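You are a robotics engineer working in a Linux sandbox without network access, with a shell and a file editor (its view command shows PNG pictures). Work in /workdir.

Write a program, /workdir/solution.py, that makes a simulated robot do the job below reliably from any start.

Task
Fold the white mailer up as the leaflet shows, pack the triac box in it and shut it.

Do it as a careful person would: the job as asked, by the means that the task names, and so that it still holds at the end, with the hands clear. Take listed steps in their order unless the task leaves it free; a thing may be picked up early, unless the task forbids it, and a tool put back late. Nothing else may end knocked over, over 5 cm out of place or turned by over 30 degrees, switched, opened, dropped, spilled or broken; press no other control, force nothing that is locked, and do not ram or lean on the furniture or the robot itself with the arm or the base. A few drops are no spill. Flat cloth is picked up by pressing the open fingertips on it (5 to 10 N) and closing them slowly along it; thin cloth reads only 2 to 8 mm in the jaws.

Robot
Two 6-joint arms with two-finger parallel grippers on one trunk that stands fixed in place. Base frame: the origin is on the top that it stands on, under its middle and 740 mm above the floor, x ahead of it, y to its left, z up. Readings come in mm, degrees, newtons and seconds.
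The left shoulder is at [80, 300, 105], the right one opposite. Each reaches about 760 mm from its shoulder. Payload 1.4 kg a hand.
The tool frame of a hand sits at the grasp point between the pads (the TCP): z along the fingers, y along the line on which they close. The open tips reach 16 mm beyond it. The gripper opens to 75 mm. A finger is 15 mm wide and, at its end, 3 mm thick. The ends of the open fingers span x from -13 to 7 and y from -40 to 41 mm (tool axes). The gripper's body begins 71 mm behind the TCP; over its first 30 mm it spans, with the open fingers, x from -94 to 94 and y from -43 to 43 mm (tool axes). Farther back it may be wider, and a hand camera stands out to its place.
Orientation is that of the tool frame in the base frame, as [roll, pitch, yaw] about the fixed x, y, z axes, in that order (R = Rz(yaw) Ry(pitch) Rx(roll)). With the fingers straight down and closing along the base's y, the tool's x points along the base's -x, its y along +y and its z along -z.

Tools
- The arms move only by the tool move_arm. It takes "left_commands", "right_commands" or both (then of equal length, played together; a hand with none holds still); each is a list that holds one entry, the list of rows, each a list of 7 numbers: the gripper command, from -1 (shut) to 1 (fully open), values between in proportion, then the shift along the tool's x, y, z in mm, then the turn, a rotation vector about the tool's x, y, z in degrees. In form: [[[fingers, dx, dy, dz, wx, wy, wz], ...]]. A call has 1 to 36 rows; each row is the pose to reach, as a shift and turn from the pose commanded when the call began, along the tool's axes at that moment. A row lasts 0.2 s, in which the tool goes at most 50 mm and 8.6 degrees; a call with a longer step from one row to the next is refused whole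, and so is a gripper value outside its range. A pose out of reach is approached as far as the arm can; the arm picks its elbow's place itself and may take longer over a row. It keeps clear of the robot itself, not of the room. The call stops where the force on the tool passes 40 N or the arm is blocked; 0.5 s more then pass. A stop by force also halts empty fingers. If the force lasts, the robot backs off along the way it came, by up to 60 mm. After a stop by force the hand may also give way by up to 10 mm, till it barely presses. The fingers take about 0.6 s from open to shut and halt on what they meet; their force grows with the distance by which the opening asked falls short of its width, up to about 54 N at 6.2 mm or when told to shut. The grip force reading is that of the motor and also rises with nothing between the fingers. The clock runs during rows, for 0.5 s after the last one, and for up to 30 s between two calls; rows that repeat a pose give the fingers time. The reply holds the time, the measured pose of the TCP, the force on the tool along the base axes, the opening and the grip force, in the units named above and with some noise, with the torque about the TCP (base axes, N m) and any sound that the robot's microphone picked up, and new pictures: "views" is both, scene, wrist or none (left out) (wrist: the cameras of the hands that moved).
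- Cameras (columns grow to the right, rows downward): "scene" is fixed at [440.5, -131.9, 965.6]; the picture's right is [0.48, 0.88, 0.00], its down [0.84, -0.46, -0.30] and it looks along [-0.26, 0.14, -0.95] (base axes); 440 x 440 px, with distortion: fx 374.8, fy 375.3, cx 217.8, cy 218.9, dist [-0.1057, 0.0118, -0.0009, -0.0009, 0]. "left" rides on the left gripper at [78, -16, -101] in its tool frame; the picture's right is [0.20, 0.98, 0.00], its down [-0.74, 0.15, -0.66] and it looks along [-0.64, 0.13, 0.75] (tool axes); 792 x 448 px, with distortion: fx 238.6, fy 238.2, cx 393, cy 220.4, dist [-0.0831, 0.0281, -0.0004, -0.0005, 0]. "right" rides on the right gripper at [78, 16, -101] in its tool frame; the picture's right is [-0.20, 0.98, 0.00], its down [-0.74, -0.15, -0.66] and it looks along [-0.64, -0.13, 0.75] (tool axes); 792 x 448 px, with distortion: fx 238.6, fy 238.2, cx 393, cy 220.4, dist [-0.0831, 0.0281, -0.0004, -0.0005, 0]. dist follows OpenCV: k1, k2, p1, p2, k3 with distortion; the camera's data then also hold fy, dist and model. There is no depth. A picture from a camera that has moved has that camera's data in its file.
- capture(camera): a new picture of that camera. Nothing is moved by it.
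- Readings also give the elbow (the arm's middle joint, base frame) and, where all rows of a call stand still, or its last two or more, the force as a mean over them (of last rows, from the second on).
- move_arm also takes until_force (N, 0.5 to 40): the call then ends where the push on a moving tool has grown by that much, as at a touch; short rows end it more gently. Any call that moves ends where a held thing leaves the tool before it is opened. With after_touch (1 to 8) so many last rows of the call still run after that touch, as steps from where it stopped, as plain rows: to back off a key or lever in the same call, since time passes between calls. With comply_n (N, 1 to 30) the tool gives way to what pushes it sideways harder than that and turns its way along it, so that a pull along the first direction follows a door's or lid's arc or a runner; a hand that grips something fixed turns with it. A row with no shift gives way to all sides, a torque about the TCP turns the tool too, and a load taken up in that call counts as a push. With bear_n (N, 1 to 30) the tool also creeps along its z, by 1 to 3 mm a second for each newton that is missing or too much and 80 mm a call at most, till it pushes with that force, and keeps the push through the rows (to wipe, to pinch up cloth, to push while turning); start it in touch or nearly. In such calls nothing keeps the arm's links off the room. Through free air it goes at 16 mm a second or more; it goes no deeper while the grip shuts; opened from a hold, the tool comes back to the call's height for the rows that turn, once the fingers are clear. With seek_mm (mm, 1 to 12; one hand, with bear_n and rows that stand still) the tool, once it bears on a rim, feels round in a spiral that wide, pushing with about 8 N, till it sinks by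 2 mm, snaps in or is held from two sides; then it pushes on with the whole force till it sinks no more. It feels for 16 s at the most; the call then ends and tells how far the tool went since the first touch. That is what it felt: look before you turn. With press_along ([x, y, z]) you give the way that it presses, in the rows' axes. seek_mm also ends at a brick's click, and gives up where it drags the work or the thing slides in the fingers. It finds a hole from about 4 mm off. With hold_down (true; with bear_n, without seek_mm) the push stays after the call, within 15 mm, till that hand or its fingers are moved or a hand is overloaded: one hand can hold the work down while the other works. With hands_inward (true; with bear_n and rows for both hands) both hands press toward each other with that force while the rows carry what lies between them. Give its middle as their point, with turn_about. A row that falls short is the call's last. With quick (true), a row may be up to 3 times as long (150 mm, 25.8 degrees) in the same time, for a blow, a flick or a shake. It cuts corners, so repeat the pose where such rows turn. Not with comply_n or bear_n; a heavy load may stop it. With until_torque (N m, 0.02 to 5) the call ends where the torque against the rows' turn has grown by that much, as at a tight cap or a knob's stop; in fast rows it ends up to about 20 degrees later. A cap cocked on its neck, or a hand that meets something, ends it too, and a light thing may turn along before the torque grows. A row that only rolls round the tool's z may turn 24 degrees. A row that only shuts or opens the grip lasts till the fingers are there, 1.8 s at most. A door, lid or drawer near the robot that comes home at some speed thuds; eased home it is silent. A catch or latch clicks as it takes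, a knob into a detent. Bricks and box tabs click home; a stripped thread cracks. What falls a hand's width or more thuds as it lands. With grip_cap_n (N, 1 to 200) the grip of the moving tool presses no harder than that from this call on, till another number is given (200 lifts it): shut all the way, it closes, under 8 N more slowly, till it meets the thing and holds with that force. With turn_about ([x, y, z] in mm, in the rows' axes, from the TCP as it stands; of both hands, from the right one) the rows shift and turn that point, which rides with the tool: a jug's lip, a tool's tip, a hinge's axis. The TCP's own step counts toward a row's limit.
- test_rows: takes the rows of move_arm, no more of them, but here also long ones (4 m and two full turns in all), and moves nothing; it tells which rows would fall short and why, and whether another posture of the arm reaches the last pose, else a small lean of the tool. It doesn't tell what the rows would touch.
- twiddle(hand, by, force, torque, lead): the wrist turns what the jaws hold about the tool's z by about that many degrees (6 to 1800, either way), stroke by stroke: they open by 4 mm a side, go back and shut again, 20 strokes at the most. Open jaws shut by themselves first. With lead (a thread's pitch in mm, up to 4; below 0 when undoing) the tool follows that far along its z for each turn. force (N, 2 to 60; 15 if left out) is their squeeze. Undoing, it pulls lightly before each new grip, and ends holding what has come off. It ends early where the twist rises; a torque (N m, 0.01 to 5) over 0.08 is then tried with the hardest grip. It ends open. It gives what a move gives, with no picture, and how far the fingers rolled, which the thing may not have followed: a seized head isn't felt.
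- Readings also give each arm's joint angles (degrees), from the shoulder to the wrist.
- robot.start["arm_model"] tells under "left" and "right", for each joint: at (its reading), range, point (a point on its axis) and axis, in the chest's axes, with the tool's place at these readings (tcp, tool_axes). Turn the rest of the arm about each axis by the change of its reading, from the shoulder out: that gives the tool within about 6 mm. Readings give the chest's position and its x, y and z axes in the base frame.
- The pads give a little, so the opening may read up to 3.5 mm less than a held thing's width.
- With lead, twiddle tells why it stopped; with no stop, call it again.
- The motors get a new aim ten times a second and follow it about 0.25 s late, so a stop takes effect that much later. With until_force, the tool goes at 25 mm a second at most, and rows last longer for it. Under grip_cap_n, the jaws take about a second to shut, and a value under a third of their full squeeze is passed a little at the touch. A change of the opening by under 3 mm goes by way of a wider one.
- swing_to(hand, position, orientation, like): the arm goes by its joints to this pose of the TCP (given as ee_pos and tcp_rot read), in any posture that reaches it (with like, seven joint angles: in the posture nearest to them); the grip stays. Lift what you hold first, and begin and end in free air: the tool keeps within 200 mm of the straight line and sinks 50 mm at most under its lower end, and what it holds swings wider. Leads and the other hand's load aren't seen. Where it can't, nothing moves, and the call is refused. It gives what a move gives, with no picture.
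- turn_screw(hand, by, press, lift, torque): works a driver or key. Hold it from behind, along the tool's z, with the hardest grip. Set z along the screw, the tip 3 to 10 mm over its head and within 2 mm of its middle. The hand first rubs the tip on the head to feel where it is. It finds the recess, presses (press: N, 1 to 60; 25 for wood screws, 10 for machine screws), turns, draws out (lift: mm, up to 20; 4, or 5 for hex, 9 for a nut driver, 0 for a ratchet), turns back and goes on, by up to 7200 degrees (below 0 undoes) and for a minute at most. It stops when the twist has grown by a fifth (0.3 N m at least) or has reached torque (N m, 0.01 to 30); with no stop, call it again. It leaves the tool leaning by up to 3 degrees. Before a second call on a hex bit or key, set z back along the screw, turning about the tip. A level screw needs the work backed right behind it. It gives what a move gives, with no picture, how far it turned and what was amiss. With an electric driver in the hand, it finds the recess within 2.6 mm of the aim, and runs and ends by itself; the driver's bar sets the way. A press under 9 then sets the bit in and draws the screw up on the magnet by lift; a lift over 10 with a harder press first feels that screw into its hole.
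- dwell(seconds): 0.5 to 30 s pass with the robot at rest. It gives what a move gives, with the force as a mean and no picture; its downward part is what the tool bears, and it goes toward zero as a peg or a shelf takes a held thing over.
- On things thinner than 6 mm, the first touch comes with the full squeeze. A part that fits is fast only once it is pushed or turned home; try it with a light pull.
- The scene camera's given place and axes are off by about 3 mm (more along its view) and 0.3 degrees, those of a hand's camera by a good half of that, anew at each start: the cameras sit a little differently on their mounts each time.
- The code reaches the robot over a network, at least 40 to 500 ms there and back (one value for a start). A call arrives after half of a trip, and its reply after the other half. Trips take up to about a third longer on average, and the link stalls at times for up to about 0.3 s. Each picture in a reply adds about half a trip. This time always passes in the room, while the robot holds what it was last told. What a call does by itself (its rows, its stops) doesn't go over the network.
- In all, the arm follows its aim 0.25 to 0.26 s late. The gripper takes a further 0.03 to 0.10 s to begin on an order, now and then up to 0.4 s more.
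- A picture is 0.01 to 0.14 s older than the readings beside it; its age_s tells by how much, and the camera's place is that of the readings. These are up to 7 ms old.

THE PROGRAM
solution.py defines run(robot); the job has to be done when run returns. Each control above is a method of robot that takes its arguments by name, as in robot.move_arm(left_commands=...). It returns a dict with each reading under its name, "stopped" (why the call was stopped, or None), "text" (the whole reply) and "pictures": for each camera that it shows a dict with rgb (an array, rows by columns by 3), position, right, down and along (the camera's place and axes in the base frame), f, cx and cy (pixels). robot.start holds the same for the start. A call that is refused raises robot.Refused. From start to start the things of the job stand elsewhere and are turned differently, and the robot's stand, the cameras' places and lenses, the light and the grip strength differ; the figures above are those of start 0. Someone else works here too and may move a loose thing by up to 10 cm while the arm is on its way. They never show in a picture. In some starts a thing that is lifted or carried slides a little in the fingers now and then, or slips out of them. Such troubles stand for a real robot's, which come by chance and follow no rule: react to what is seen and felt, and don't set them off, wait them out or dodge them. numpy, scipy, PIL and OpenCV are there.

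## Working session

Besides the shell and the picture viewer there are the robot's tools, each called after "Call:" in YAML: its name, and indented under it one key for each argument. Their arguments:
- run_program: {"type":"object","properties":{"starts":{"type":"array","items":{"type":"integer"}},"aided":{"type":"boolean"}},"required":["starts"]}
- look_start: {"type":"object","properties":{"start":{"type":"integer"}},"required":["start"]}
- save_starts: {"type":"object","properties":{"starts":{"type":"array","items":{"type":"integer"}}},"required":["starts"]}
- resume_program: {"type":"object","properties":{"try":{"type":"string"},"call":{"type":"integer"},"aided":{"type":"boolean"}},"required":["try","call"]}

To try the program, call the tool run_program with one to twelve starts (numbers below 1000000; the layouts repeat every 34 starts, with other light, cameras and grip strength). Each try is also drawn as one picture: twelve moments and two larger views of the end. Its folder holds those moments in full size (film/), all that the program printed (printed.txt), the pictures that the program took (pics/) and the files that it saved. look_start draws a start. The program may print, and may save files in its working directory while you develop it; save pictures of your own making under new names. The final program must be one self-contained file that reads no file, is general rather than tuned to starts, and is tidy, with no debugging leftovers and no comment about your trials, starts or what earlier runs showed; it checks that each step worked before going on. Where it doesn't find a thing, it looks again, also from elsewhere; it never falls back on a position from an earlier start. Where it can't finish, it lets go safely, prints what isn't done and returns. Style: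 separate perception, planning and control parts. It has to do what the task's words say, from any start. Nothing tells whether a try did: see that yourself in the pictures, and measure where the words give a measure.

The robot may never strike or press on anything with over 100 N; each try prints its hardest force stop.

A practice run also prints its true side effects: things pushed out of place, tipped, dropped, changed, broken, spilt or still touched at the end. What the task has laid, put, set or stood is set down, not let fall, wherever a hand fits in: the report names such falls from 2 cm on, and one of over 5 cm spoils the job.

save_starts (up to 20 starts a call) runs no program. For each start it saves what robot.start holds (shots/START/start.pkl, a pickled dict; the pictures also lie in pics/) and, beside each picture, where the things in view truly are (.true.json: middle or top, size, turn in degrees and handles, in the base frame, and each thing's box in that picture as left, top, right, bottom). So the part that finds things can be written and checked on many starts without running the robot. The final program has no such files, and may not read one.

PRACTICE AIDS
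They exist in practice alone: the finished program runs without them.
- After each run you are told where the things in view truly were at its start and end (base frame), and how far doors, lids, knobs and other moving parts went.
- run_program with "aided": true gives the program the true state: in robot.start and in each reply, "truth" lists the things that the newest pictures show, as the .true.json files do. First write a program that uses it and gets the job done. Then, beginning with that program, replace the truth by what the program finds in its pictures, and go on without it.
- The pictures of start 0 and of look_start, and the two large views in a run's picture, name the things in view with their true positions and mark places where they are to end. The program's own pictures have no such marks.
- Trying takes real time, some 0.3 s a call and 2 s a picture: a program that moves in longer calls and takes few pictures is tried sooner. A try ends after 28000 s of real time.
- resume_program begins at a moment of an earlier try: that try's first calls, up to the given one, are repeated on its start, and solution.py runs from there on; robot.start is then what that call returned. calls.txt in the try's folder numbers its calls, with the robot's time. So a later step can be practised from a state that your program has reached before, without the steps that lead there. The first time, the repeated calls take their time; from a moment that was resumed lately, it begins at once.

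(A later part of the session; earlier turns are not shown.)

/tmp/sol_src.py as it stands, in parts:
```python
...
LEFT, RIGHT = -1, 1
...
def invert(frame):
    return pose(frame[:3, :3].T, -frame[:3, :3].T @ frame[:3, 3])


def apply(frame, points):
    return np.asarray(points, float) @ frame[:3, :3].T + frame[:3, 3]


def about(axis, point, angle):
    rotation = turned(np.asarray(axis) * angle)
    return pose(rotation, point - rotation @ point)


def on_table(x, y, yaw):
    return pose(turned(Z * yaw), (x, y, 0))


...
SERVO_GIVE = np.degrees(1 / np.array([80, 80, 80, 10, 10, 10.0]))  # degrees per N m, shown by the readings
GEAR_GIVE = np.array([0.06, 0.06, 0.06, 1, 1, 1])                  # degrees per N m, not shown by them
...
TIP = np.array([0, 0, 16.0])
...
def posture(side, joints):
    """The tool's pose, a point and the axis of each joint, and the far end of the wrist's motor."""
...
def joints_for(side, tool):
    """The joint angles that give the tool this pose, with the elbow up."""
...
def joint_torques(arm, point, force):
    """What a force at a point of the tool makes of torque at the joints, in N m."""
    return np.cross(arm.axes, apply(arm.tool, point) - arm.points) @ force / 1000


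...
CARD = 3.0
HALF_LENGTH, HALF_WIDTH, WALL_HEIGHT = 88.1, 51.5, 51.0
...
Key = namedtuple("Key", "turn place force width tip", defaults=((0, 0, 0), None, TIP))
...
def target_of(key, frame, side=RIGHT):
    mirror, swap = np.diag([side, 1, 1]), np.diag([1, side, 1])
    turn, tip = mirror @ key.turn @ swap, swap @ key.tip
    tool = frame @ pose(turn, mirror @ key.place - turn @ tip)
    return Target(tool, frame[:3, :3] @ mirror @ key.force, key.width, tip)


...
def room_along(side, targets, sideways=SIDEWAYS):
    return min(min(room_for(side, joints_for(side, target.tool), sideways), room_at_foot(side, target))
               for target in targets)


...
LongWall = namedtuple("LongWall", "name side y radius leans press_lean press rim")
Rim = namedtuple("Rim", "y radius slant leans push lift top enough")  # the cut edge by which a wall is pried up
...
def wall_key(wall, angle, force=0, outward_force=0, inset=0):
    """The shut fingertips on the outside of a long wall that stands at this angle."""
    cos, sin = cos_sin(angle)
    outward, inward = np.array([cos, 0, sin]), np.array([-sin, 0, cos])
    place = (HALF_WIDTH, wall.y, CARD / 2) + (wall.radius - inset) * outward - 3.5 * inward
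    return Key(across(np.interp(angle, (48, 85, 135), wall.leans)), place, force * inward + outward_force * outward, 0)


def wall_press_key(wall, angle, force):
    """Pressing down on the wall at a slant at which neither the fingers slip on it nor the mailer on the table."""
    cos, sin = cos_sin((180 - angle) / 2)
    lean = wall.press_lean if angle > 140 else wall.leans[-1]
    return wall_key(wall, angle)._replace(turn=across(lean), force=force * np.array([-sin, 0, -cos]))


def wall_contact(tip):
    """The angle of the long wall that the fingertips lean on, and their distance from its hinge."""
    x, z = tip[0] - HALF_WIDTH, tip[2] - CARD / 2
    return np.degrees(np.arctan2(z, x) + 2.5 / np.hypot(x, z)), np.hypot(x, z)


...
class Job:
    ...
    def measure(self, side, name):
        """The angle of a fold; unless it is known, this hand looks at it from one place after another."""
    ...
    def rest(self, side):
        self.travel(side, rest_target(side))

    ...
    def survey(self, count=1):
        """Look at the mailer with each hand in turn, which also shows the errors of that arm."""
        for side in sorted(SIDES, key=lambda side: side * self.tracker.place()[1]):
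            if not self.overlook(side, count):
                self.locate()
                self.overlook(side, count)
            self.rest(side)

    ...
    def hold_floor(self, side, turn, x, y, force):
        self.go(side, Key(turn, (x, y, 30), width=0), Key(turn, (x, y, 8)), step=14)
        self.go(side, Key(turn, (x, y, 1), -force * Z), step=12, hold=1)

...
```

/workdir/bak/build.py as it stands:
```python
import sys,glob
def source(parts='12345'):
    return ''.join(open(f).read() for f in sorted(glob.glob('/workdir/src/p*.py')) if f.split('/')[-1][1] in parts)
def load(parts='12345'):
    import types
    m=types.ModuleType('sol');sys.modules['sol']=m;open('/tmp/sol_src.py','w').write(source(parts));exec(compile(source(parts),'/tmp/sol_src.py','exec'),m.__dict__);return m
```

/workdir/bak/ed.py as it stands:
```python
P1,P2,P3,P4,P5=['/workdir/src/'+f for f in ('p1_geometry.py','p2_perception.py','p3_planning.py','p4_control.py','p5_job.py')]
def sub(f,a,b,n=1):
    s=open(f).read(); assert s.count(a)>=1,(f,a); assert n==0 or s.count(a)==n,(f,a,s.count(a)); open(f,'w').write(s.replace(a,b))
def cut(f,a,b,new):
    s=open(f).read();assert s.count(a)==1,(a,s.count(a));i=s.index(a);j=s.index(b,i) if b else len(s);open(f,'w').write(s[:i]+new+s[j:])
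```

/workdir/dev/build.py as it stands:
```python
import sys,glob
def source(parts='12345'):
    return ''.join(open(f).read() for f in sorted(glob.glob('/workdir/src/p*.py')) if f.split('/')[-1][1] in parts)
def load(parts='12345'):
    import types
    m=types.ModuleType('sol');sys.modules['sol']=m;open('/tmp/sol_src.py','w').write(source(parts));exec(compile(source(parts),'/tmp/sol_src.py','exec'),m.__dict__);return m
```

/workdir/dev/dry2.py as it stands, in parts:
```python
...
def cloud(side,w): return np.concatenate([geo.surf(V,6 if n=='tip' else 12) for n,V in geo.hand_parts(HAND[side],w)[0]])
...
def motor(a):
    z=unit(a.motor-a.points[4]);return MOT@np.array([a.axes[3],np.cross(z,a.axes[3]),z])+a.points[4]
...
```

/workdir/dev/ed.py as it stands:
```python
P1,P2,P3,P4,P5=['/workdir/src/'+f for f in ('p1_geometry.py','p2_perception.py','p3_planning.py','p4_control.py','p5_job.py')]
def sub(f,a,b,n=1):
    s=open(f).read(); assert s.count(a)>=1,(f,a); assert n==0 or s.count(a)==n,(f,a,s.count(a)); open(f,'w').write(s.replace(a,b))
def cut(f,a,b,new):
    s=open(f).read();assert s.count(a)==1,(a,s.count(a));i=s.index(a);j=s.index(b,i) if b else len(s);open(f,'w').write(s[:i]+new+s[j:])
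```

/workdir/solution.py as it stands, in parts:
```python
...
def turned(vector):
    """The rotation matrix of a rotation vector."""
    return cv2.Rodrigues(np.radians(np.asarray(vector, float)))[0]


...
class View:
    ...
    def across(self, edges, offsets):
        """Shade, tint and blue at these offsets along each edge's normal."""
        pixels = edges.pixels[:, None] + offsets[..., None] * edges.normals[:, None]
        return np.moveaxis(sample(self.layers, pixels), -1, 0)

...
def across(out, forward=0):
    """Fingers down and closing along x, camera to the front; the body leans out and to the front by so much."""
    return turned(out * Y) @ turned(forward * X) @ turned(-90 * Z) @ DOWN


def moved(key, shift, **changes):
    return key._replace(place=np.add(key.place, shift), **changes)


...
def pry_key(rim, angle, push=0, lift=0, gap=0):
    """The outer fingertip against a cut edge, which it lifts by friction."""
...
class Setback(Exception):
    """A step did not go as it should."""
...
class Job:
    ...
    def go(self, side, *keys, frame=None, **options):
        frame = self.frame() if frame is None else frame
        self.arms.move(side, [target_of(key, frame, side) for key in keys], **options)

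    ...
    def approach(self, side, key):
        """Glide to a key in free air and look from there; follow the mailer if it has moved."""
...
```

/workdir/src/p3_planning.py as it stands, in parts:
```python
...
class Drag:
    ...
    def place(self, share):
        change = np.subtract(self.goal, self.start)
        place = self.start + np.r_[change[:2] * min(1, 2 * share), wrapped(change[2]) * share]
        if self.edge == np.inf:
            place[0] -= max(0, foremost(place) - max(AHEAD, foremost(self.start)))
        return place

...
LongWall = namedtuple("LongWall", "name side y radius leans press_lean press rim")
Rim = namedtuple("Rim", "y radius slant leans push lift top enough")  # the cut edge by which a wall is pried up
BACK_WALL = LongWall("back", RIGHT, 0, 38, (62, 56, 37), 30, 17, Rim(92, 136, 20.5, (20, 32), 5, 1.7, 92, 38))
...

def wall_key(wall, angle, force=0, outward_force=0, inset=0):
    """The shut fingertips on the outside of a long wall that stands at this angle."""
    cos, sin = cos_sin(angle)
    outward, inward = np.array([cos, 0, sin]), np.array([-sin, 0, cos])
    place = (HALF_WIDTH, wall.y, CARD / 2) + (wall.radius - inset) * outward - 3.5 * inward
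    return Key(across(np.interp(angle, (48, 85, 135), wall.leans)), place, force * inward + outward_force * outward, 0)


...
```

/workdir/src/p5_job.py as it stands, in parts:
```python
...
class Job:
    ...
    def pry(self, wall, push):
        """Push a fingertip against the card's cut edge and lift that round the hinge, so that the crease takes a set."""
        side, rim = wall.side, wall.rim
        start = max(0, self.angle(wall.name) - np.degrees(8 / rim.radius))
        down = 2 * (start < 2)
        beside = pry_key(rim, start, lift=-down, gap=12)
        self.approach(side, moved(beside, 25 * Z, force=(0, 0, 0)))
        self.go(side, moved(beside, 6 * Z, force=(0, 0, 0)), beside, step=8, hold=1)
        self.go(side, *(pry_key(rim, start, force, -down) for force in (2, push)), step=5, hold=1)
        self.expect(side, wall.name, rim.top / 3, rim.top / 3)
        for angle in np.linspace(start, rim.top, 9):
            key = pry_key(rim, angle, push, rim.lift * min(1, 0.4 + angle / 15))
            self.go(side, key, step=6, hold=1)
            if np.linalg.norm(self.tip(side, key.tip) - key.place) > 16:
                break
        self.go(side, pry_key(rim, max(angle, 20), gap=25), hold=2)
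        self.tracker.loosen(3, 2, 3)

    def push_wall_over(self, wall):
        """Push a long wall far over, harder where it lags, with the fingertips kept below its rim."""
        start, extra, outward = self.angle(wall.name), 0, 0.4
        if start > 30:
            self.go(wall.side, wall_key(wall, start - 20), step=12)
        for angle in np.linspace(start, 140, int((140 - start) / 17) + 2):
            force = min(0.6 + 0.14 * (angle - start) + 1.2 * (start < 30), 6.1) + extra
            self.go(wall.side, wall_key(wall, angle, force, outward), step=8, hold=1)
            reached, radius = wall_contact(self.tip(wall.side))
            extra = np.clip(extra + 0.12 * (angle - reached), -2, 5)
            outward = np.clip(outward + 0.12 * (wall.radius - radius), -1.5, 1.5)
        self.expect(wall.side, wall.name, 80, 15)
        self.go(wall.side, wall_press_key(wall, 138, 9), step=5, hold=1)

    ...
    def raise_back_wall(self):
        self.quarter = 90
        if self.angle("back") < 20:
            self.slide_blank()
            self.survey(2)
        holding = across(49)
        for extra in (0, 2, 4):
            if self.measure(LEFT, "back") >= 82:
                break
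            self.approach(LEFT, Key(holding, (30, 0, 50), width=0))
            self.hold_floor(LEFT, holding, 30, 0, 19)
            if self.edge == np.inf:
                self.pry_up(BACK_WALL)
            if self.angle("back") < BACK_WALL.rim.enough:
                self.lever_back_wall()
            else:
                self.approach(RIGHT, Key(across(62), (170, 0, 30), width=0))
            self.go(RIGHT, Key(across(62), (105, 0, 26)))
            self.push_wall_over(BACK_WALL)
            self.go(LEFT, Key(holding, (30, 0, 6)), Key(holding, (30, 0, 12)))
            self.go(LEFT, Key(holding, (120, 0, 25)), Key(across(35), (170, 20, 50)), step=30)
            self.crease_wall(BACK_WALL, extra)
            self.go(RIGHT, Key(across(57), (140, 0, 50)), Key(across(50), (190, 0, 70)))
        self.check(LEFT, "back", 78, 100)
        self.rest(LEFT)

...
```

View /workdir/v/o.png

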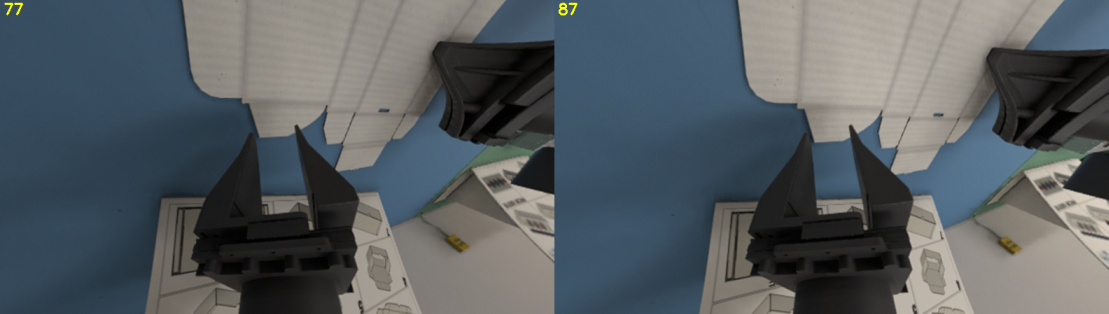

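```bash
cd /workdir && cat > dev/exp_pry.py <<'E'
import numpy as np
def install(S,variants):
    g=S
    def key(rim,angle,push,lift,gap,lean,width,pitch=0,yaw=0,back=False):
        k=g.pry_key(rim,angle,push,lift,gap)
        tip=(0,-width/2,16) if not back else (0,width/2+2.3,16)
        return k._replace(turn=g.turned((rim.slant+yaw)*g.Z)@g.across(lean,pitch),width=width,tip=tip)
    def pry_up(self,wall):
        side,rim=wall.side,wall.rim;log=self.log;t=lambda:self.st['truth']
        for v in variants:
            push=v['push'];kw={k:x for k,x in v.items() if k not in('push','down')};dn=v.get('down',2)
            K=lambda a,p=0,l=0,gap=0:key(rim,a,p,l,gap,**kw)
            self.approach(side,g.moved(K(0,gap=12),25*g.Z))
            self.go(side,g.moved(K(0,gap=12),6*g.Z),K(0,0,-dn,12),step=8,hold=1)
            self.go(side,K(0,2,-dn),K(0,push,-dn),step=5,hold=1)
            p=self.tip(side,K(0).tip)-K(0).place;s='V %s at %s:'%(' '.join('%s=%s'%x for x in v.items()),p.round(1))
            for a in np.arange(0,v.get('top',15),2):
                k=K(a,push,min(2,.2*a));self.go(side,k,step=3,hold=1);e=self.tip(side,k.tip)-k.place
                s+=' %.1f/%.1f'%(t()['back'],t()['lid'])
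                if e[0]<-10: s+=' SLIP';break
            else:
                self.go(side,K(6,push,1),step=6)
            self.go(side,K(8,gap=15),hold=2);log(s,'rest %.1f'%t()['back'])
        raise g.Setback('done')
    g.Job.pry_up=pry_up
E
cat > mkexp <<'E'
#!/usr/bin/env python
import sys; sys.path.insert(0,'/workdir/dev'); import build
open('/workdir/solution.py','w').write(build.source()+'''

def run(robot):
    import sys; sys.path.insert(0,'/workdir/dev'); import harness,%s as E
    class S:
        def __getattr__(s,k): return globals()[k]
        def __setattr__(s,k,v): globals()[k]=v
    E.install(S(),%s)
    harness.run(S(),robot,tries=1,stop=4,verbose=(4,))
'''%(sys.argv[1],sys.argv[2]))
E
chmod +x mkexp; ./mkexp exp_pry "[dict(push=7,lean=20,width=36),dict(push=7,lean=12,width=60),dict(push=7,lean=6,width=75),dict(push=7,lean=30,width=36),dict(push=7,lean=12,width=60,pitch=5),dict(push=7,lean=12,width=60,pitch=-5),dict(push=7,lean=12,width=60,yaw=8),dict(push=7,lean=12,width=60,yaw=-8),dict(push=7,lean=-10,width=40,back=True),dict(push=7,lean=-4,width=50,back=True),dict(push=7,lean=12,width=60,down=6),dict(push=4,lean=12,width=60),dict(push=11,lean=12,width=60),dict(push=11,lean=20,width=36)]"
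```

```text
(no output)
```

Call:
run_program:
  starts: [65,99]
  aided: true

```text
start 65: the program ran to its end; ended at 514 s after 280 calls; force stops 0; side effects: none; picture: runs/060_start65/film.png
truly, at the start (base frame, mm): white mailer middle [150.0, 70.0, 2.0], turned -64.0 degrees; triac box middle [190.0, -247.0, 14.0], turned 129.0 degrees; white mailer inside top [154.0, 71.0, 3.0], turned -64.0 degrees; white mailer tuck flap middle [348.0, 165.0, 2.0], turned to 0.0 degrees (shut 90.0, open 0.0); white mailer left lid wing middle [245.0, 220.0, 2.0], turned to 0.0 degrees (shut 90.0, open 0.0); white mailer lid middle [285.0, 135.0, 2.0], turned to -0.0 degrees (shut 90.0, open 0.0); white mailer left back ear middle [170.0, 198.0, 2.0], turned to 0.0 degrees (shut 90.0, open 0.0); white mailer right lid wing middle [327.0, 51.0, 2.0], turned to 0.0 degrees (shut 90.0, open 0.0); white mailer back wall middle [218.0, 103.0, 2.0], turned to -0.0 degrees (shut 90.0, open 0.0); leaflet middle [546.0, -41.0, 133.0], turned -104.0 degrees; white mailer right inner wall middle [223.0, -80.0, 2.0], turned to 0.0 degrees (shut 90.0, open 0.0); white mailer right wall top middle [211.0, -56.0, 2.0], turned to 0.0 degrees (shut 90.0, open 0.0); white mailer right back ear middle [264.0, 6.0, 2.0], turned to 0.0 degrees (shut 90.0, open 0.0); white mailer left outer wall middle [101.0, 171.0, 2.0], turned to -0.0 degrees (shut 90.0, open 0.0); white mailer left wall top middle [89.0, 195.0, 2.0], turned to -0.0 degrees (shut 90.0, open 0.0); white mailer left inner wall middle [77.0, 219.0, 2.0], turned to 0.0 degrees (shut 90.0, open 0.0)
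truly, at the end (base frame, mm): white mailer middle [222.0, 71.0, 2.0], turned 178.0 degrees; triac box middle [228.0, -338.0, 14.0], turned -179.0 degrees; white mailer inside top [221.0, 67.0, 3.0], turned 178.0 degrees; white mailer left front ear middle [331.0, 142.0, 2.0], turned to 0.1 degrees (shut 90.0, open 0.0); white mailer tuck flap middle [216.0, -149.0, 2.0], turned to 0.2 degrees (shut 90.0, open 0.0); white mailer front wall middle [224.0, 146.0, 2.0], turned to 0.1 degrees (shut 90.0, open 0.0); white mailer left lid wing middle [312.0, -82.0, 2.0], turned to 1.3 degrees (shut 90.0, open 0.0); white mailer left outer wall middle [334.0, 68.0, 2.0], turned to 0.1 degrees (shut 90.0, open 0.0); white mailer left wall top middle [361.0, 67.0, 2.0], turned to -0.0 degrees (shut 90.0, open 0.0); white mailer lid middle [218.0, -79.0, 2.0], turned to 0.2 degrees (shut 90.0, open 0.0); white mailer left inner wall middle [388.0, 66.0, 2.0], turned to -0.0 degrees (shut 90.0, open 0.0); white mailer right front ear middle [117.0, 148.0, 2.0], turned to 0.1 degrees (shut 90.0, open 0.0); white mailer left back ear middle [327.0, -6.0, 2.0], turned to 0.0 degrees (shut 90.0, open 0.0); leaflet middle [546.0, -41.0, 133.0], turned -104.0 degrees; white mailer right lid wing middle [124.0, -77.0, 2.0], turned to 0.7 degrees (shut 90.0, open 0.0); white mailer back wall middle [220.0, -5.0, 2.0], turned to 0.0 degrees (shut 90.0, open 0.0)
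truly, parts that move: white mailer tuck flap turns from 90 (shut) to 0 (open) degrees: 0 at the start, 0 to 0.2 on the way, 0.2 at the end; white mailer left lid wing turns from 90 (shut) to 0 (open) degrees: 0 at the start, 0 to 5.5 on the way, 1.3 at the end; white mailer lid turns from 90 (shut) to 0 (open) degrees: -0 at the start, -0.1 to 7.5 on the way, 0.2 at the end; white mailer left back ear turns from 90 (shut) to 0 (open) degrees: 0 at the start, 0 to 0 on the way, 0 at the end; white mailer right lid wing turns from 90 (shut) to 0 (open) degrees: 0 at the start, 0 to 0.7 on the way, 0.7 at the end; white mailer back wall turns from 90 (shut) to 0 (open) degrees: -0 at the start, -0 to 7.6 on the way, 0 at the end; white mailer right inner wall turns from 90 (shut) to 0 (open) degrees: 0 at the start, 0 to 0 on the way, 0 at the end; white mailer right wall top turns from 90 (shut) to 0 (open) degrees: 0 at the start, 0 to 0 on the way, -0 at the end

start 99: the program ran to its end; ended at 595 s after 286 calls; force stops 0; side effects: none; picture: runs/060_start99/film.png
truly, at the start (base frame, mm): white mailer middle [150.0, 70.0, 2.0], turned -64.0 degrees; triac box middle [190.0, -247.0, 14.0], turned 129.0 degrees; white mailer inside top [154.0, 71.0, 3.0], turned -64.0 degrees; white mailer tuck flap middle [348.0, 165.0, 2.0], turned to 0.0 degrees (shut 90.0, open 0.0); white mailer left lid wing middle [245.0, 220.0, 2.0], turned to 0.0 degrees (shut 90.0, open 0.0); white mailer lid middle [285.0, 135.0, 2.0], turned to -0.0 degrees (shut 90.0, open 0.0); white mailer left back ear middle [170.0, 198.0, 2.0], turned to 0.0 degrees (shut 90.0, open 0.0); white mailer right lid wing middle [327.0, 51.0, 2.0], turned to 0.0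 degrees (shut 90.0, open 0.0); white mailer back wall middle [218.0, 103.0, 2.0], turned to -0.0 degrees (shut 90.0, open 0.0); leaflet middle [546.0, -41.0, 133.0], turned -104.0 degrees; white mailer right inner wall middle [223.0, -80.0, 2.0], turned to 0.0 degrees (shut 90.0, open 0.0); white mailer right wall top middle [211.0, -56.0, 2.0], turned to 0.0 degrees (shut 90.0, open 0.0); white mailer right back ear middle [264.0, 6.0, 2.0], turned to 0.0 degrees (shut 90.0, open 0.0); white mailer left outer wall middle [101.0, 171.0, 2.0], turned to -0.0 degrees (shut 90.0, open 0.0); white mailer left wall top middle [89.0, 195.0, 2.0], turned to -0.0 degrees (shut 90.0, open 0.0); white mailer left inner wall middle [77.0, 219.0, 2.0], turned to 0.0 degrees (shut 90.0, open 0.0)
truly, at the end (base frame, mm): white mailer middle [221.0, 78.0, 2.0], turned 180.0 degrees; triac box middle [227.0, -339.0, 14.0], turned -180.0 degrees; white mailer inside top [220.0, 74.0, 3.0], turned 180.0 degrees; white mailer left front ear middle [328.0, 151.0, 2.0], turned to 0.0 degrees (shut 90.0, open 0.0); white mailer front wall middle [221.0, 153.0, 2.0], turned to 0.2 degrees (shut 90.0, open 0.0); white mailer tuck flap middle [219.0, -142.0, 2.0], turned to 0.0 degrees (shut 90.0, open 0.0); white mailer left lid wing middle [313.0, -74.0, 2.0], turned to 0.7 degrees (shut 90.0, open 0.0); white mailer left outer wall middle [333.0, 77.0, 2.0], turned to 0.1 degrees (shut 90.0, open 0.0); white mailer left wall top middle [360.0, 77.0, 2.0], turned to -0.0 degrees (shut 90.0, open 0.0); white mailer left inner wall middle [387.0, 77.0, 2.0], turned to -0.0 degrees (shut 90.0, open 0.0); white mailer lid middle [219.0, -72.0, 2.0], turned to -0.3 degrees (shut 90.0,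 open 0.0); white mailer right front ear middle [114.0, 153.0, 2.0], turned to 0.1 degrees (shut 90.0, open 0.0); white mailer left back ear middle [327.0, 3.0, 2.0], turned to 0.0 degrees (shut 90.0, open 0.0); leaflet middle [546.0, -41.0, 133.0], turned -104.0 degrees; white mailer right lid wing middle [125.0, -72.0, 2.0], turned to 0.4 degrees (shut 90.0, open 0.0); white mailer back wall middle [220.0, 2.0, 2.0], turned to 0.2 degrees (shut 90.0, open 0.0)
truly, parts that move: white mailer tuck flap turns from 90 (shut) to 0 (open) degrees: 0 at the start, 0 to 0 on the way, 0 at the end; white mailer left lid wing turns from 90 (shut) to 0 (open) degrees: 0 at the start, 0 to 5.9 on the way, 0.7 at the end; white mailer lid turns from 90 (shut) to 0 (open) degrees: -0 at the start, -0.3 to 8.3 on the way, -0.3 at the end; white mailer left back ear turns from 90 (shut) to 0 (open) degrees: 0 at the start, 0 to 0 on the way, 0 at the end; white mailer right lid wing turns from 90 (shut) to 0 (open) degrees: 0 at the start, 0 to 0.4 on the way, 0.4 at the end; white mailer back wall turns from 90 (shut) to 0 (open) degrees: -0 at the start, -0 to 8.1 on the way, 0.2 at the end; white mailer right inner wall turns from 90 (shut) to 0 (open) degrees: 0 at the start, 0 to 0 on the way, 0 at the end; white mailer right wall top turns from 90 (shut) to 0 (open) degrees: 0 at the start, 0 to 0 on the way, -0 at the end
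```

```bash
cd /workdir; for d in runs/060_*; do echo $d; grep '^V\|^end\|Setback\|Error\|!#' $d/out.txt | sed 's/push=/P/;s/ lean=/ L/;s/ width=/ w/' | cut -c1-170; grep -m3 ' e[0-9-]*,' $d/out.txt | tail -1; done
```

```text
runs/060_start65
V P7 L20 w36 at [2.4 0.4 1.3]: 0.0/-0.0 0.2/-0.0 1.2/0.7 2.6/2.1 4.2/3.9 5.3/4.9 0.2/-0.1 SLIP rest 0.2
V P7 L12 w60 at [ 2.8 -1.7  1.3]: 0.3/-0.0 0.8/-0.0 1.4/0.6 3.0/2.1 4.1/3.4 5.3/4.3 6.4/5.6 7.3/6.8 rest -0.0
V P7 L6 w75 at [ 3.5 -1.7  1.7]: -0.0/0.1 0.5/0.1 1.4/0.6 2.3/1.5 3.8/2.9 5.1/4.1 6.0/5.1 7.2/6.3 rest -0.0
V P7 L30 w36 at [ 1.8 -0.5  2.3]: 0.0/-0.0 0.3/-0.0 1.0/0.6 2.5/2.1 -0.0/0.0 SLIP rest -0.0
V P7 L12 w60 pitch=5 at [ 3.2 -1.6  2.9]: 0.0/-0.0 0.3/-0.0 1.4/0.7 2.4/1.7 3.6/2.9 4.7/4.0 5.5/5.1 6.9/6.2 rest -0.0
V P7 L12 w60 pitch=-5 at [ 2.8 -2.5  3.3]: 0.0/0.0 0.2/0.0 1.2/0.5 2.2/1.4 3.6/2.9 4.8/4.0 5.9/5.2 7.0/6.5 rest -0.0
V P7 L12 w60 yaw=8 at [ 3.7 -0.3  3. ]: 0.0/-0.0 0.4/-0.0 1.2/0.5 2.3/1.6 3.7/3.0 4.9/4.3 6.3/5.7 7.2/7.0 rest -0.0
V P7 L12 w60 yaw=-8 at [ 3.4 -1.5  2.5]: 0.0/0.0 0.0/0.0 1.1/0.4 2.5/1.8 3.8/3.1 5.2/4.4 6.1/5.3 7.1/6.3 rest -0.0
V P7 L-10 w40 back=True at [ 2.7 -0.5  1.5]: 0.0/0.0 0.7/0.7 1.6/1.4 2.7/2.6 4.0/3.7 5.0/5.0 6.2/6.1 7.3/7.3 rest 0.0
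V P7 L-4 w50 back=True at [ 1.8 -0.2  1.1]: 0.0/-0.0 0.2/0.2 1.4/1.2 2.5/2.3 4.1/4.2 5.2/4.8 6.2/6.0 7.6/7.1 rest -0.0
V P7 L12 w60 down=6 at [ 2.5 -0.5  2.6]: 0.0/0.2 0.9/0.2 1.4/0.6 2.9/2.1 3.9/3.0 5.0/4.2 6.0/5.5 7.2/6.6 rest -0.0
V P4 L12 w60 at [ 1.  -1.6  2.4]: -0.0/-0.0 0.8/0.1 1.5/0.8 2.6/1.7 3.9/2.8 5.6/4.4 6.5/5.0 -0.0/0.1 SLIP rest -0.0
V P11 L12 w60 at [ 4.  -1.3  2.3]: -0.0/0.0 0.2/0.0 1.3/0.6 2.1/1.7 3.3/3.0 4.6/4.8 5.5/6.0 6.3/7.1 rest -0.0
V P11 L20 w36 at [ 2.6 -0.5  1.7]: 0.0/-0.0 0.0/-0.0 1.1/0.5 2.4/2.2 3.7/3.8 4.8/5.2 5.7/6.6 6.5/7.5 rest -0.0
Setback at 'raise the back wall': done
end #280 16:03 err 8,-7,4,-42,-32,-76 -10,4,-8,6,25,-12
 #6 L ok 198/94/0 d8 e11,-2,0 |
runs/060_start99
V P7 L20 w36 at [ 2.  -1.2 -0.6]: 0.0/-0.0 0.6/0.1 1.9/1.3 -0.0/0.1 SLIP rest -0.0
V P7 L12 w60 at [ 1.9 -0.5  0.5]: 0.0/0.0 0.9/0.1 1.7/1.0 3.0/2.2 4.8/4.1 5.7/5.2 6.7/6.2 7.8/7.0 rest 0.0
V P7 L6 w75 at [ 2.8 -1.   0.6]: 0.1/-0.1 0.6/-0.1 1.5/0.7 2.8/2.0 4.3/3.4 5.5/4.8 6.7/5.7 7.7/7.2 rest -0.0
V P7 L30 w36 at [1.  0.6 0.9]: 0.0/-0.0 0.2/-0.0 1.5/1.0 -0.0/0.4 SLIP rest -0.0
V P7 L12 w60 pitch=5 at [ 2.7 -2.4  1.7]: 0.3/0.4 1.1/0.4 1.8/0.9 2.9/1.9 4.4/3.3 5.8/4.9 6.6/5.3 7.7/6.3 rest -0.0
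V P7 L12 w60 pitch=-5 at [ 1.3 -0.9  1.5]: 0.0/0.0 0.9/0.2 1.5/0.9 3.1/2.5 4.1/3.6 5.4/4.7 6.6/6.0 8.1/7.3 rest -0.0
V P7 L12 w60 yaw=8 at [ 3.5 -2.1  1.7]: -0.0/0.1 0.3/0.1 1.8/1.0 2.9/2.1 4.0/3.3 5.3/4.9 6.7/5.9 7.7/6.9 rest 0.0
V P7 L12 w60 yaw=-8 at [ 2.2 -1.4  1. ]: 0.0/-0.1 0.5/-0.1 1.6/1.0 3.1/2.4 4.1/3.6 5.5/4.9 6.7/5.9 7.9/7.3 rest -0.0
V P7 L-10 w40 back=True at [2.7 1.4 0.4]: 0.0/0.1 0.3/0.3 1.5/1.3 2.9/2.8 4.2/4.3 5.3/5.5 6.6/6.4 7.4/7.7 rest 0.0
V P7 L-4 w50 back=True at [1.9 0.8 0.2]: 0.0/-0.0 0.7/0.6 1.6/1.5 2.9/2.8 4.4/4.3 5.7/5.7 6.8/6.6 7.8/7.3 rest 0.0
V P7 L12 w60 down=6 at [ 2.1 -0.9  1.5]: 0.0/0.1 0.3/0.1 1.6/0.8 3.0/2.1 4.2/3.3 5.5/4.8 6.5/5.7 7.6/7.1 rest -0.0
V P4 L12 w60 at [ 0.7 -0.7  1.3]: -0.0/0.0 0.4/0.0 1.7/0.9 3.1/2.1 4.3/3.1 6.3/5.1 6.9/5.5 0.1/-0.0 SLIP rest 0.1
V P11 L12 w60 at [ 4.  -0.5  1.3]: 0.1/-0.0 1.0/0.0 1.7/1.0 2.8/2.4 3.9/3.8 4.8/5.3 5.8/6.2 6.9/8.3 rest -0.0
V P11 L20 w36 at [ 2.3 -0.7  0.9]: 0.0/0.0 0.8/0.0 1.6/1.2 2.8/2.5 3.9/3.9 4.9/6.0 6.0/6.9 0.2/-0.3 SLIP rest 0.2
Setback at 'raise the back wall': done
end #286 16:05 err 7,-3,4,-42,-32,-73 -10,7,-10,5,25,-9
 #6 L ok 199/98/0 d9 e13,3,0 |
```

```bash
cd /workdir && export OMP_NUM_THREADS=1 && cat > /tmp/e4.py <<'E'
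import sys; sys.path.insert(0,'/workdir/dev')
from ed import *
cut(P3,'Rim = namedtuple','def wall_key','''Rim = namedtuple("Rim", "y radius slant push lift top enough")  # the cut edge by which a wall is pried up
BACK_WALL = LongWall("back", RIGHT, 0, 38, (62, 56, 37), 30, 17, Rim(92, 136, 20.5, 7.5, 2.6, 100, 38))
FRONT_WALL = LongWall("front", LEFT, 70, 39, (55, 55, 55), 55, 15.5, Rim(30, 48.5, 0, 12, 5, 65, 14))


def pry_key(rim, angle, push=0, lift=0, gap=0):
    """The shut fingertips against a cut edge, which they lift by friction; on the table they must stand upright."""
    swing = about(-Y, (HALF_WIDTH, 0, CARD / 2), angle)
    outward = swing[:3, :3] @ turned(rim.slant * Z) @ X
    place = apply(swing, (HALF_WIDTH + rim.radius, rim.y, 0.5)) + gap * outward
    turn = turned(rim.slant * Z) @ across(np.interp(angle, (5, rim.top), (4, 40)))
    return Key(turn, place, lift * swing[:3, 2] - push * outward, 0, (0, 2.3, TIP[2]))


''')
cut(P5,'        for angle in np.linspace(start, rim.top, 9):','        self.go(side, pry_key(rim, max(angle','''        for angle in np.linspace(start, rim.top, 9):
            key = pry_key(rim, angle, push, rim.lift * np.interp(angle, (0, 12, rim.top), (0.2, 0.8, 1.2)))
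            self.go(side, key, step=6, hold=1 + 7 * (angle == rim.top))
            reached, radius = wall_contact(self.tip(side, key.tip))
            if radius < rim.radius - 14 and reached > angle + 2:
                break
''')
sub('/workdir/dev/dry2.py',"92/3:45","100/3:48")
E
python /tmp/e4.py && W=1 python dev/dry2.py "[31]" "range(3,5)"
```

```text
31 calls 242 rows 2286 cpu 29 3 raise_back l.cam 78@120,0,25; 4 RISK R4 5s 190,0,70>-20,-5,65; 4 ~tour l.motor 15@96,71,128; 4 ~pry l.motor 0@131,77,68; 4 pry l.motor 11@114,30,19; 4 pry l.cmotor 0@101,30,14; 4 raise_fron l.table 7@120,70,4; 4 raise_fron l.F 2@90,70,4; 4 push_wall_ l.cmotor 7@24,70,29; 4 push_wall_ l.hands 13@24,70,29; 4 crease_wal l.hands 11@20,70,25; 4 crease_wal l.cmotor 10@22,70,28
```

```bash
cd /workdir && export OMP_NUM_THREADS=1 && cat > dev/t_pry.py <<'E'
import sys; sys.path.insert(0,'/workdir/dev')
from dry2 import *
F=on_table(226,76,270)
def gaps(hk,pk):
    A=posture(LEFT,joints_for(LEFT,target_of(pk,F,LEFT).tool));B=posture(RIGHT,joints_for(RIGHT,target_of(hk,F,RIGHT).tool))
    CA,CB=apply(A.tool,cloud(LEFT,0)),apply(B.tool,cloud(RIGHT,0));MA,MB=motor(A),motor(B)
    d=lambda a,b:int(cKDTree(a).query(b)[0].min())
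    return d(CA,CB),d(MA,CB),d(CA,MB),d(MA,MB)
for fw in (25,35):
  for hy in (-5,-25):
    hk=Key(across(0,fw),(0,hy,1))
    print(fw,hy,'room',int(room_along(RIGHT,[target_of(hk,F,RIGHT)])),end=': ')
    for y in (30,50,70):
        r=FRONT_WALL.rim._replace(y=y)
        print(y,np.min([gaps(hk,pry_key(r,a)) for a in (0,10,20,40,65)],0),gaps(hk,moved(pry_key(r,0,gap=12),25*Z)),end=' ')
    print()
E
python dev/t_pry.py
```

```text
25 -5 room 50: 30 [22 65 17 44] (33, 89, 7, 48) 50 [23 76  9 65] (33, 97, 2, 68) 70 [24 89  5 85] (34, 108, 1, 88) 
25 -25 room 48: 30 [23 75  5 68] (33, 97, 1, 71) 50 [24 89  3 88] (34, 108, 1, 91) 70 [ 31 105   5 109] (43, 122, 1, 111) 
35 -5 room 45: 30 [23 75  2 81] (33, 95, 1, 85) 50 [ 26  88   2 102] (34, 107, 0, 105) 70 [ 31 102   9 123] (43, 121, 4, 126) 
35 -25 room 35: 30 [ 26  87   3 106] (34, 106, 1, 109) 50 [ 31 101   9 126] (43, 120, 5, 129) 70 [ 31 117  21 147] (43, 135, 16, 150) 
```

```bash
cd /workdir && export OMP_NUM_THREADS=1 && cat >> dev/t_pry.py <<'E'
print()
for fw in (0,12,25,45):
  for yaw in (-15,0,15):
    hk=Key(turned(yaw*Z)@across(0,fw),(0,-5,1))
    print(fw,yaw,'room',int(room_along(RIGHT,[target_of(hk,F,RIGHT)])),'push',min(gaps(hk,wall_key(FRONT_WALL,140))),end=': ')
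    for y,py,w,l in ((30,0,0,0),(30,12,0,0),(30,0,70,-8),(60,0,70,-8)):
        r=FRONT_WALL.rim._replace(y=y)
        def k(a,gap=0):
            q=pry_key(r,a,gap=gap);return q._replace(turn=turned(py*Z)@turned(l*Y)@q.turn,tip=(0,w/2+2.3,16))
        print((y,py,w),np.min([gaps(hk,k(a)) for a in (0,10,20,40,65)]),min(gaps(hk,moved(k(0,gap=12),25*Z))),end=' ')
    print()
E
python dev/t_pry.py | tail -12
```

```text
0 -15 room 62 push 22: (30, 0, 0) 1 4 (30, 12, 0) 0 2 (30, 0, 70) 3 17 (60, 0, 70) 17 28 
0 0 room 50 push 9: (30, 0, 0) 0 1 (30, 12, 0) 1 1 (30, 0, 70) 1 5 (60, 0, 70) 6 17 
0 15 room 39 push 1: (30, 0, 0) 0 0 (30, 12, 0) 0 0 (30, 0, 70) 0 1 (60, 0, 70) 1 8 
12 -15 room 50 push 26: (30, 0, 0) 2 11 (30, 12, 0) 1 4 (30, 0, 70) 11 23 (60, 0, 70) 26 24 
12 0 room 49 push 11: (30, 0, 0) 2 9 (30, 12, 0) 2 4 (30, 0, 70) 10 22 (60, 0, 70) 26 24 
12 15 room 49 push 4: (30, 0, 0) 1 8 (30, 12, 0) 1 2 (30, 0, 70) 7 20 (60, 0, 70) 25 24 
25 -15 room 39 push 17: (30, 0, 0) 3 2 (30, 12, 0) 7 8 (30, 0, 70) 11 8 (60, 0, 70) 1 2 
25 0 room 50 push 13: (30, 0, 0) 17 7 (30, 12, 0) 17 17 (30, 0, 70) 24 19 (60, 0, 70) 11 5 
25 15 room 37 push 19: (30, 0, 0) 10 20 (30, 12, 0) 7 18 (30, 0, 70) 32 31 (60, 0, 70) 26 17 
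45 -15 room 25 push 20: (30, 0, 0) 1 1 (30, 12, 0) 1 1 (30, 0, 70) 1 1 (60, 0, 70) 4 2 
45 0 room 38 push 38: (30, 0, 0) 1 1 (30, 12, 0) 1 8 (30, 0, 70) 4 3 (60, 0, 70) 23 18 
45 15 room 11 push 45: (30, 0, 0) 21 13 (30, 12, 0) 29 29 (30, 0, 70) 31 26 (60, 0, 70) 47 41 
```

```bash
cd /workdir && export OMP_NUM_THREADS=1 && cat > /tmp/e5.py <<'E'
import sys; sys.path.insert(0,'/workdir/dev')
from ed import *
sub(P3,'''    turn = turned(rim.slant * Z) @ across(np.interp(angle, (5, rim.top), (4, 40)))
    return Key(turn, place, lift * swing[:3, 2] - push * outward, 0, (0, 2.3, TIP[2]))
''','''    turn = turned(rim.slant * Z) @ across(np.interp(angle, (0, 100), (-5, 42)))
    return Key(turn, place, lift * swing[:3, 2] - push * outward, 64, (0, 34.3, TIP[2]))
''')
sub(P3,'"""The shut fingertips against a cut edge, which they lift by friction; on the table they must stand upright."""','"""The back of a fingertip against a cut edge, which it lifts by friction; a slanting tip would ride over it."""')
E
python /tmp/e5.py && W=1 python dev/dry2.py "[31]" "range(3,5)"; ./mk tries=1 stop=4
```

```text
31 calls 242 rows 2280 cpu 34 3 pry r.LEAF 19@231,108,3; 3 pry r.cLEAF 16@231,108,3; 3 raise_back l.cam 78@120,0,25; 4 RISK R4 5s 190,0,70>-20,-5,65; 4 ~tour l.motor 15@96,71,128; 4 ~pry l.motor 1@176,90,112; 4 pry l.motor 18@146,30,22; 4 pry l.cmotor 0@134,30,3; 4 raise_fron l.table 7@120,70,4; 4 raise_fron l.F 2@90,70,4; 4 push_wall_ l.cmotor 7@24,70,29; 4 push_wall_ l.hands 13@24,70,29; 4 crease_wal l.hands 11@20,70,25; 4 crease_wal l.cmotor 10@22,70,28
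```

```bash
cd /workdir && export OMP_NUM_THREADS=1 && cat > dev/t_pry.py <<'E'
import sys; sys.path.insert(0,'/workdir/dev')
from dry2 import *
F=on_table(226,76,270)
def arm(side,k,c):
    t=target_of(k,F,side);q=joints_for(side,t.tool)
    if c: q=q+joint_torques(posture(side,q),t.tip,t.force)*(SERVO_GIVE+GEAR_GIVE)
    return posture(side,q)
def gaps(hk,pk,c=0):
    A,B=arm(LEFT,pk,c),arm(RIGHT,hk,c)
    CA,CB=apply(A.tool,cloud(LEFT,60*bool(pk.width))),apply(B.tool,cloud(RIGHT,0));MA,MB=motor(A),motor(B)
    return int(cKDTree(np.r_[CA,MA]).query(np.r_[CB,MB])[0].min())
for fw,yaw,hy in ((25,0,-5),(25,15,-5),(25,25,-5),(32,15,-5),(32,25,-5),(25,15,15),(25,25,15),(12,0,-5),(12,-15,-5)):
    hk=Key(turned(yaw*Z)@across(0,fw),(0,hy,1),-22*Z)
    wk=wall_press_key(FRONT_WALL,148,17)
    print(fw,yaw,hy,'room',int(room_along(RIGHT,[target_of(hk,F,RIGHT)])),'lid',int(apply(invert(F)@arm(RIGHT,hk,0).tool,cloud(RIGHT,0))[:,0].max()),'push',gaps(hk,wk),gaps(hk,wk,1),end=': ')
    for y in (20,40,60,75):
        r=FRONT_WALL.rim._replace(y=y)
        print(y,[min(gaps(hk,pry_key(r,a,12,l),c) for a,l in ((0,-2),(10,4),(20,4),(40,5),(65,6))) for c in (0,1)],gaps(hk,moved(pry_key(r,0,gap=12),25*Z)),end=' ')
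    print()
E
python dev/t_pry.py
```

```text
25 0 -5 room 50 lid 43 push 11 14: 20 [24, 1] 17 40 [21, 1] 8 60 [10, 1] 3 75 [10, 0] 2 
25 15 -5 room 37 lid 54 push 19 27: 20 [27, 2] 29 40 [27, 1] 22 60 [25, 1] 15 75 [23, 1] 12 
25 25 -5 room 34 lid 61 push 22 35: 20 [21, 1] 26 40 [20, 0] 24 60 [30, 0] 24 75 [32, 1] 20 
32 15 -5 room 23 lid 56 push 31 40: 20 [30, 1] 24 40 [26, 2] 14 60 [28, 2] 16 75 [31, 1] 20 
32 25 -5 room 21 lid 65 push 34 51: 20 [25, 2] 31 40 [30, 5] 29 60 [40, 9] 29 75 [33, 14] 31 
25 15 15 room 54 lid 54 push 2 26: 20 [17, 1] 28 40 [27, 2] 32 60 [27, 0] 26 75 [28, 2] 19 
25 25 15 room 50 lid 61 push 6 35: 20 [20, 1] 26 40 [21, 2] 26 60 [20, 1] 24 75 [26, 2] 29 
12 0 -5 room 49 lid 43 push 7 17: 20 [3, 0] 13 40 [8, 1] 21 60 [21, 0] 19 75 [24, 1] 17 
12 -15 -5 room 50 lid 61 push 22 14: 20 [1, 0] 13 40 [9, 0] 22 60 [22, 1] 18 75 [21, 1] 17 
```

```bash
cd /workdir && export OMP_NUM_THREADS=1 && cat > /tmp/e6.py <<'E'
import sys; sys.path.insert(0,'/workdir/dev')
from ed import *
sub(P3,'Rim(30, 48.5, 0, 12, 5, 65, 14)','Rim(25, 48.5, 0, 12, 5, 58, 12)')
sub(P3,'''    return Key(turn, place, lift * swing[:3, 2] - push * outward, 64, (0, 34.3, TIP[2]))
''','''    return Key(turn, place, lift * swing[:3, 2] - push * outward, 0, (0, 2.3, TIP[2]))
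''')
sub(P3,'np.interp(angle, (0, 100), (-5, 42))','np.interp(angle, (5, 100), (2, 42))')
sub(P3,'"""The back of a fingertip against a cut edge, which it lifts by friction; a slanting tip would ride over it."""','"""The shut fingertips against a cut edge, which they lift by friction; slanting, they would ride over it."""')
sub(P5,'''            if self.edge == np.inf:
                self.pry_up(FRONT_WALL)
''','')
sub(P5,'''            self.survey(2)
        holding = across(49)
''','''            self.survey(2)
            if self.edge == np.inf and self.measure(LEFT, "front") < FRONT_WALL.rim.enough:
                self.pry_front_wall()
        holding = across(49)
''')
sub(P5,'''    def push_wall_over(self, wall):
''','''    def pry_front_wall(self):
        """This comes first, since the raised lid would leave the holding hand no room."""
        above = Key(across(49), (10, 0, 50), width=0)
        self.approach(RIGHT, above)
        self.hold_floor(RIGHT, above.turn, 0, 0, 22)
        self.pry_up(FRONT_WALL)
        self.go(RIGHT, Key(above.turn, (0, 0, 6)), above)
        self.rest(RIGHT)

    def push_wall_over(self, wall):
''')
E
python /tmp/e6.py && W=1 python dev/dry2.py "[31]" "range(3,5)"; ./mk tries=1 stop=4
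```

```text
31 calls 247 rows 2417 cpu 27 3 raise_back l.cam 78@120,0,25; 4 RISK R4 5s 190,0,70>-20,-5,65; 4 raise_fron l.table 7@120,70,4; 4 raise_fron l.F 1@90,70,4; 4 raise_fron l.lfe 2@90,70,4; 4 push_wall_ l.cmotor 7@24,70,29; 4 push_wall_ l.hands 13@24,70,29; 4 crease_wal l.hands 11@20,70,25; 4 crease_wal l.cmotor 10@22,70,28
```

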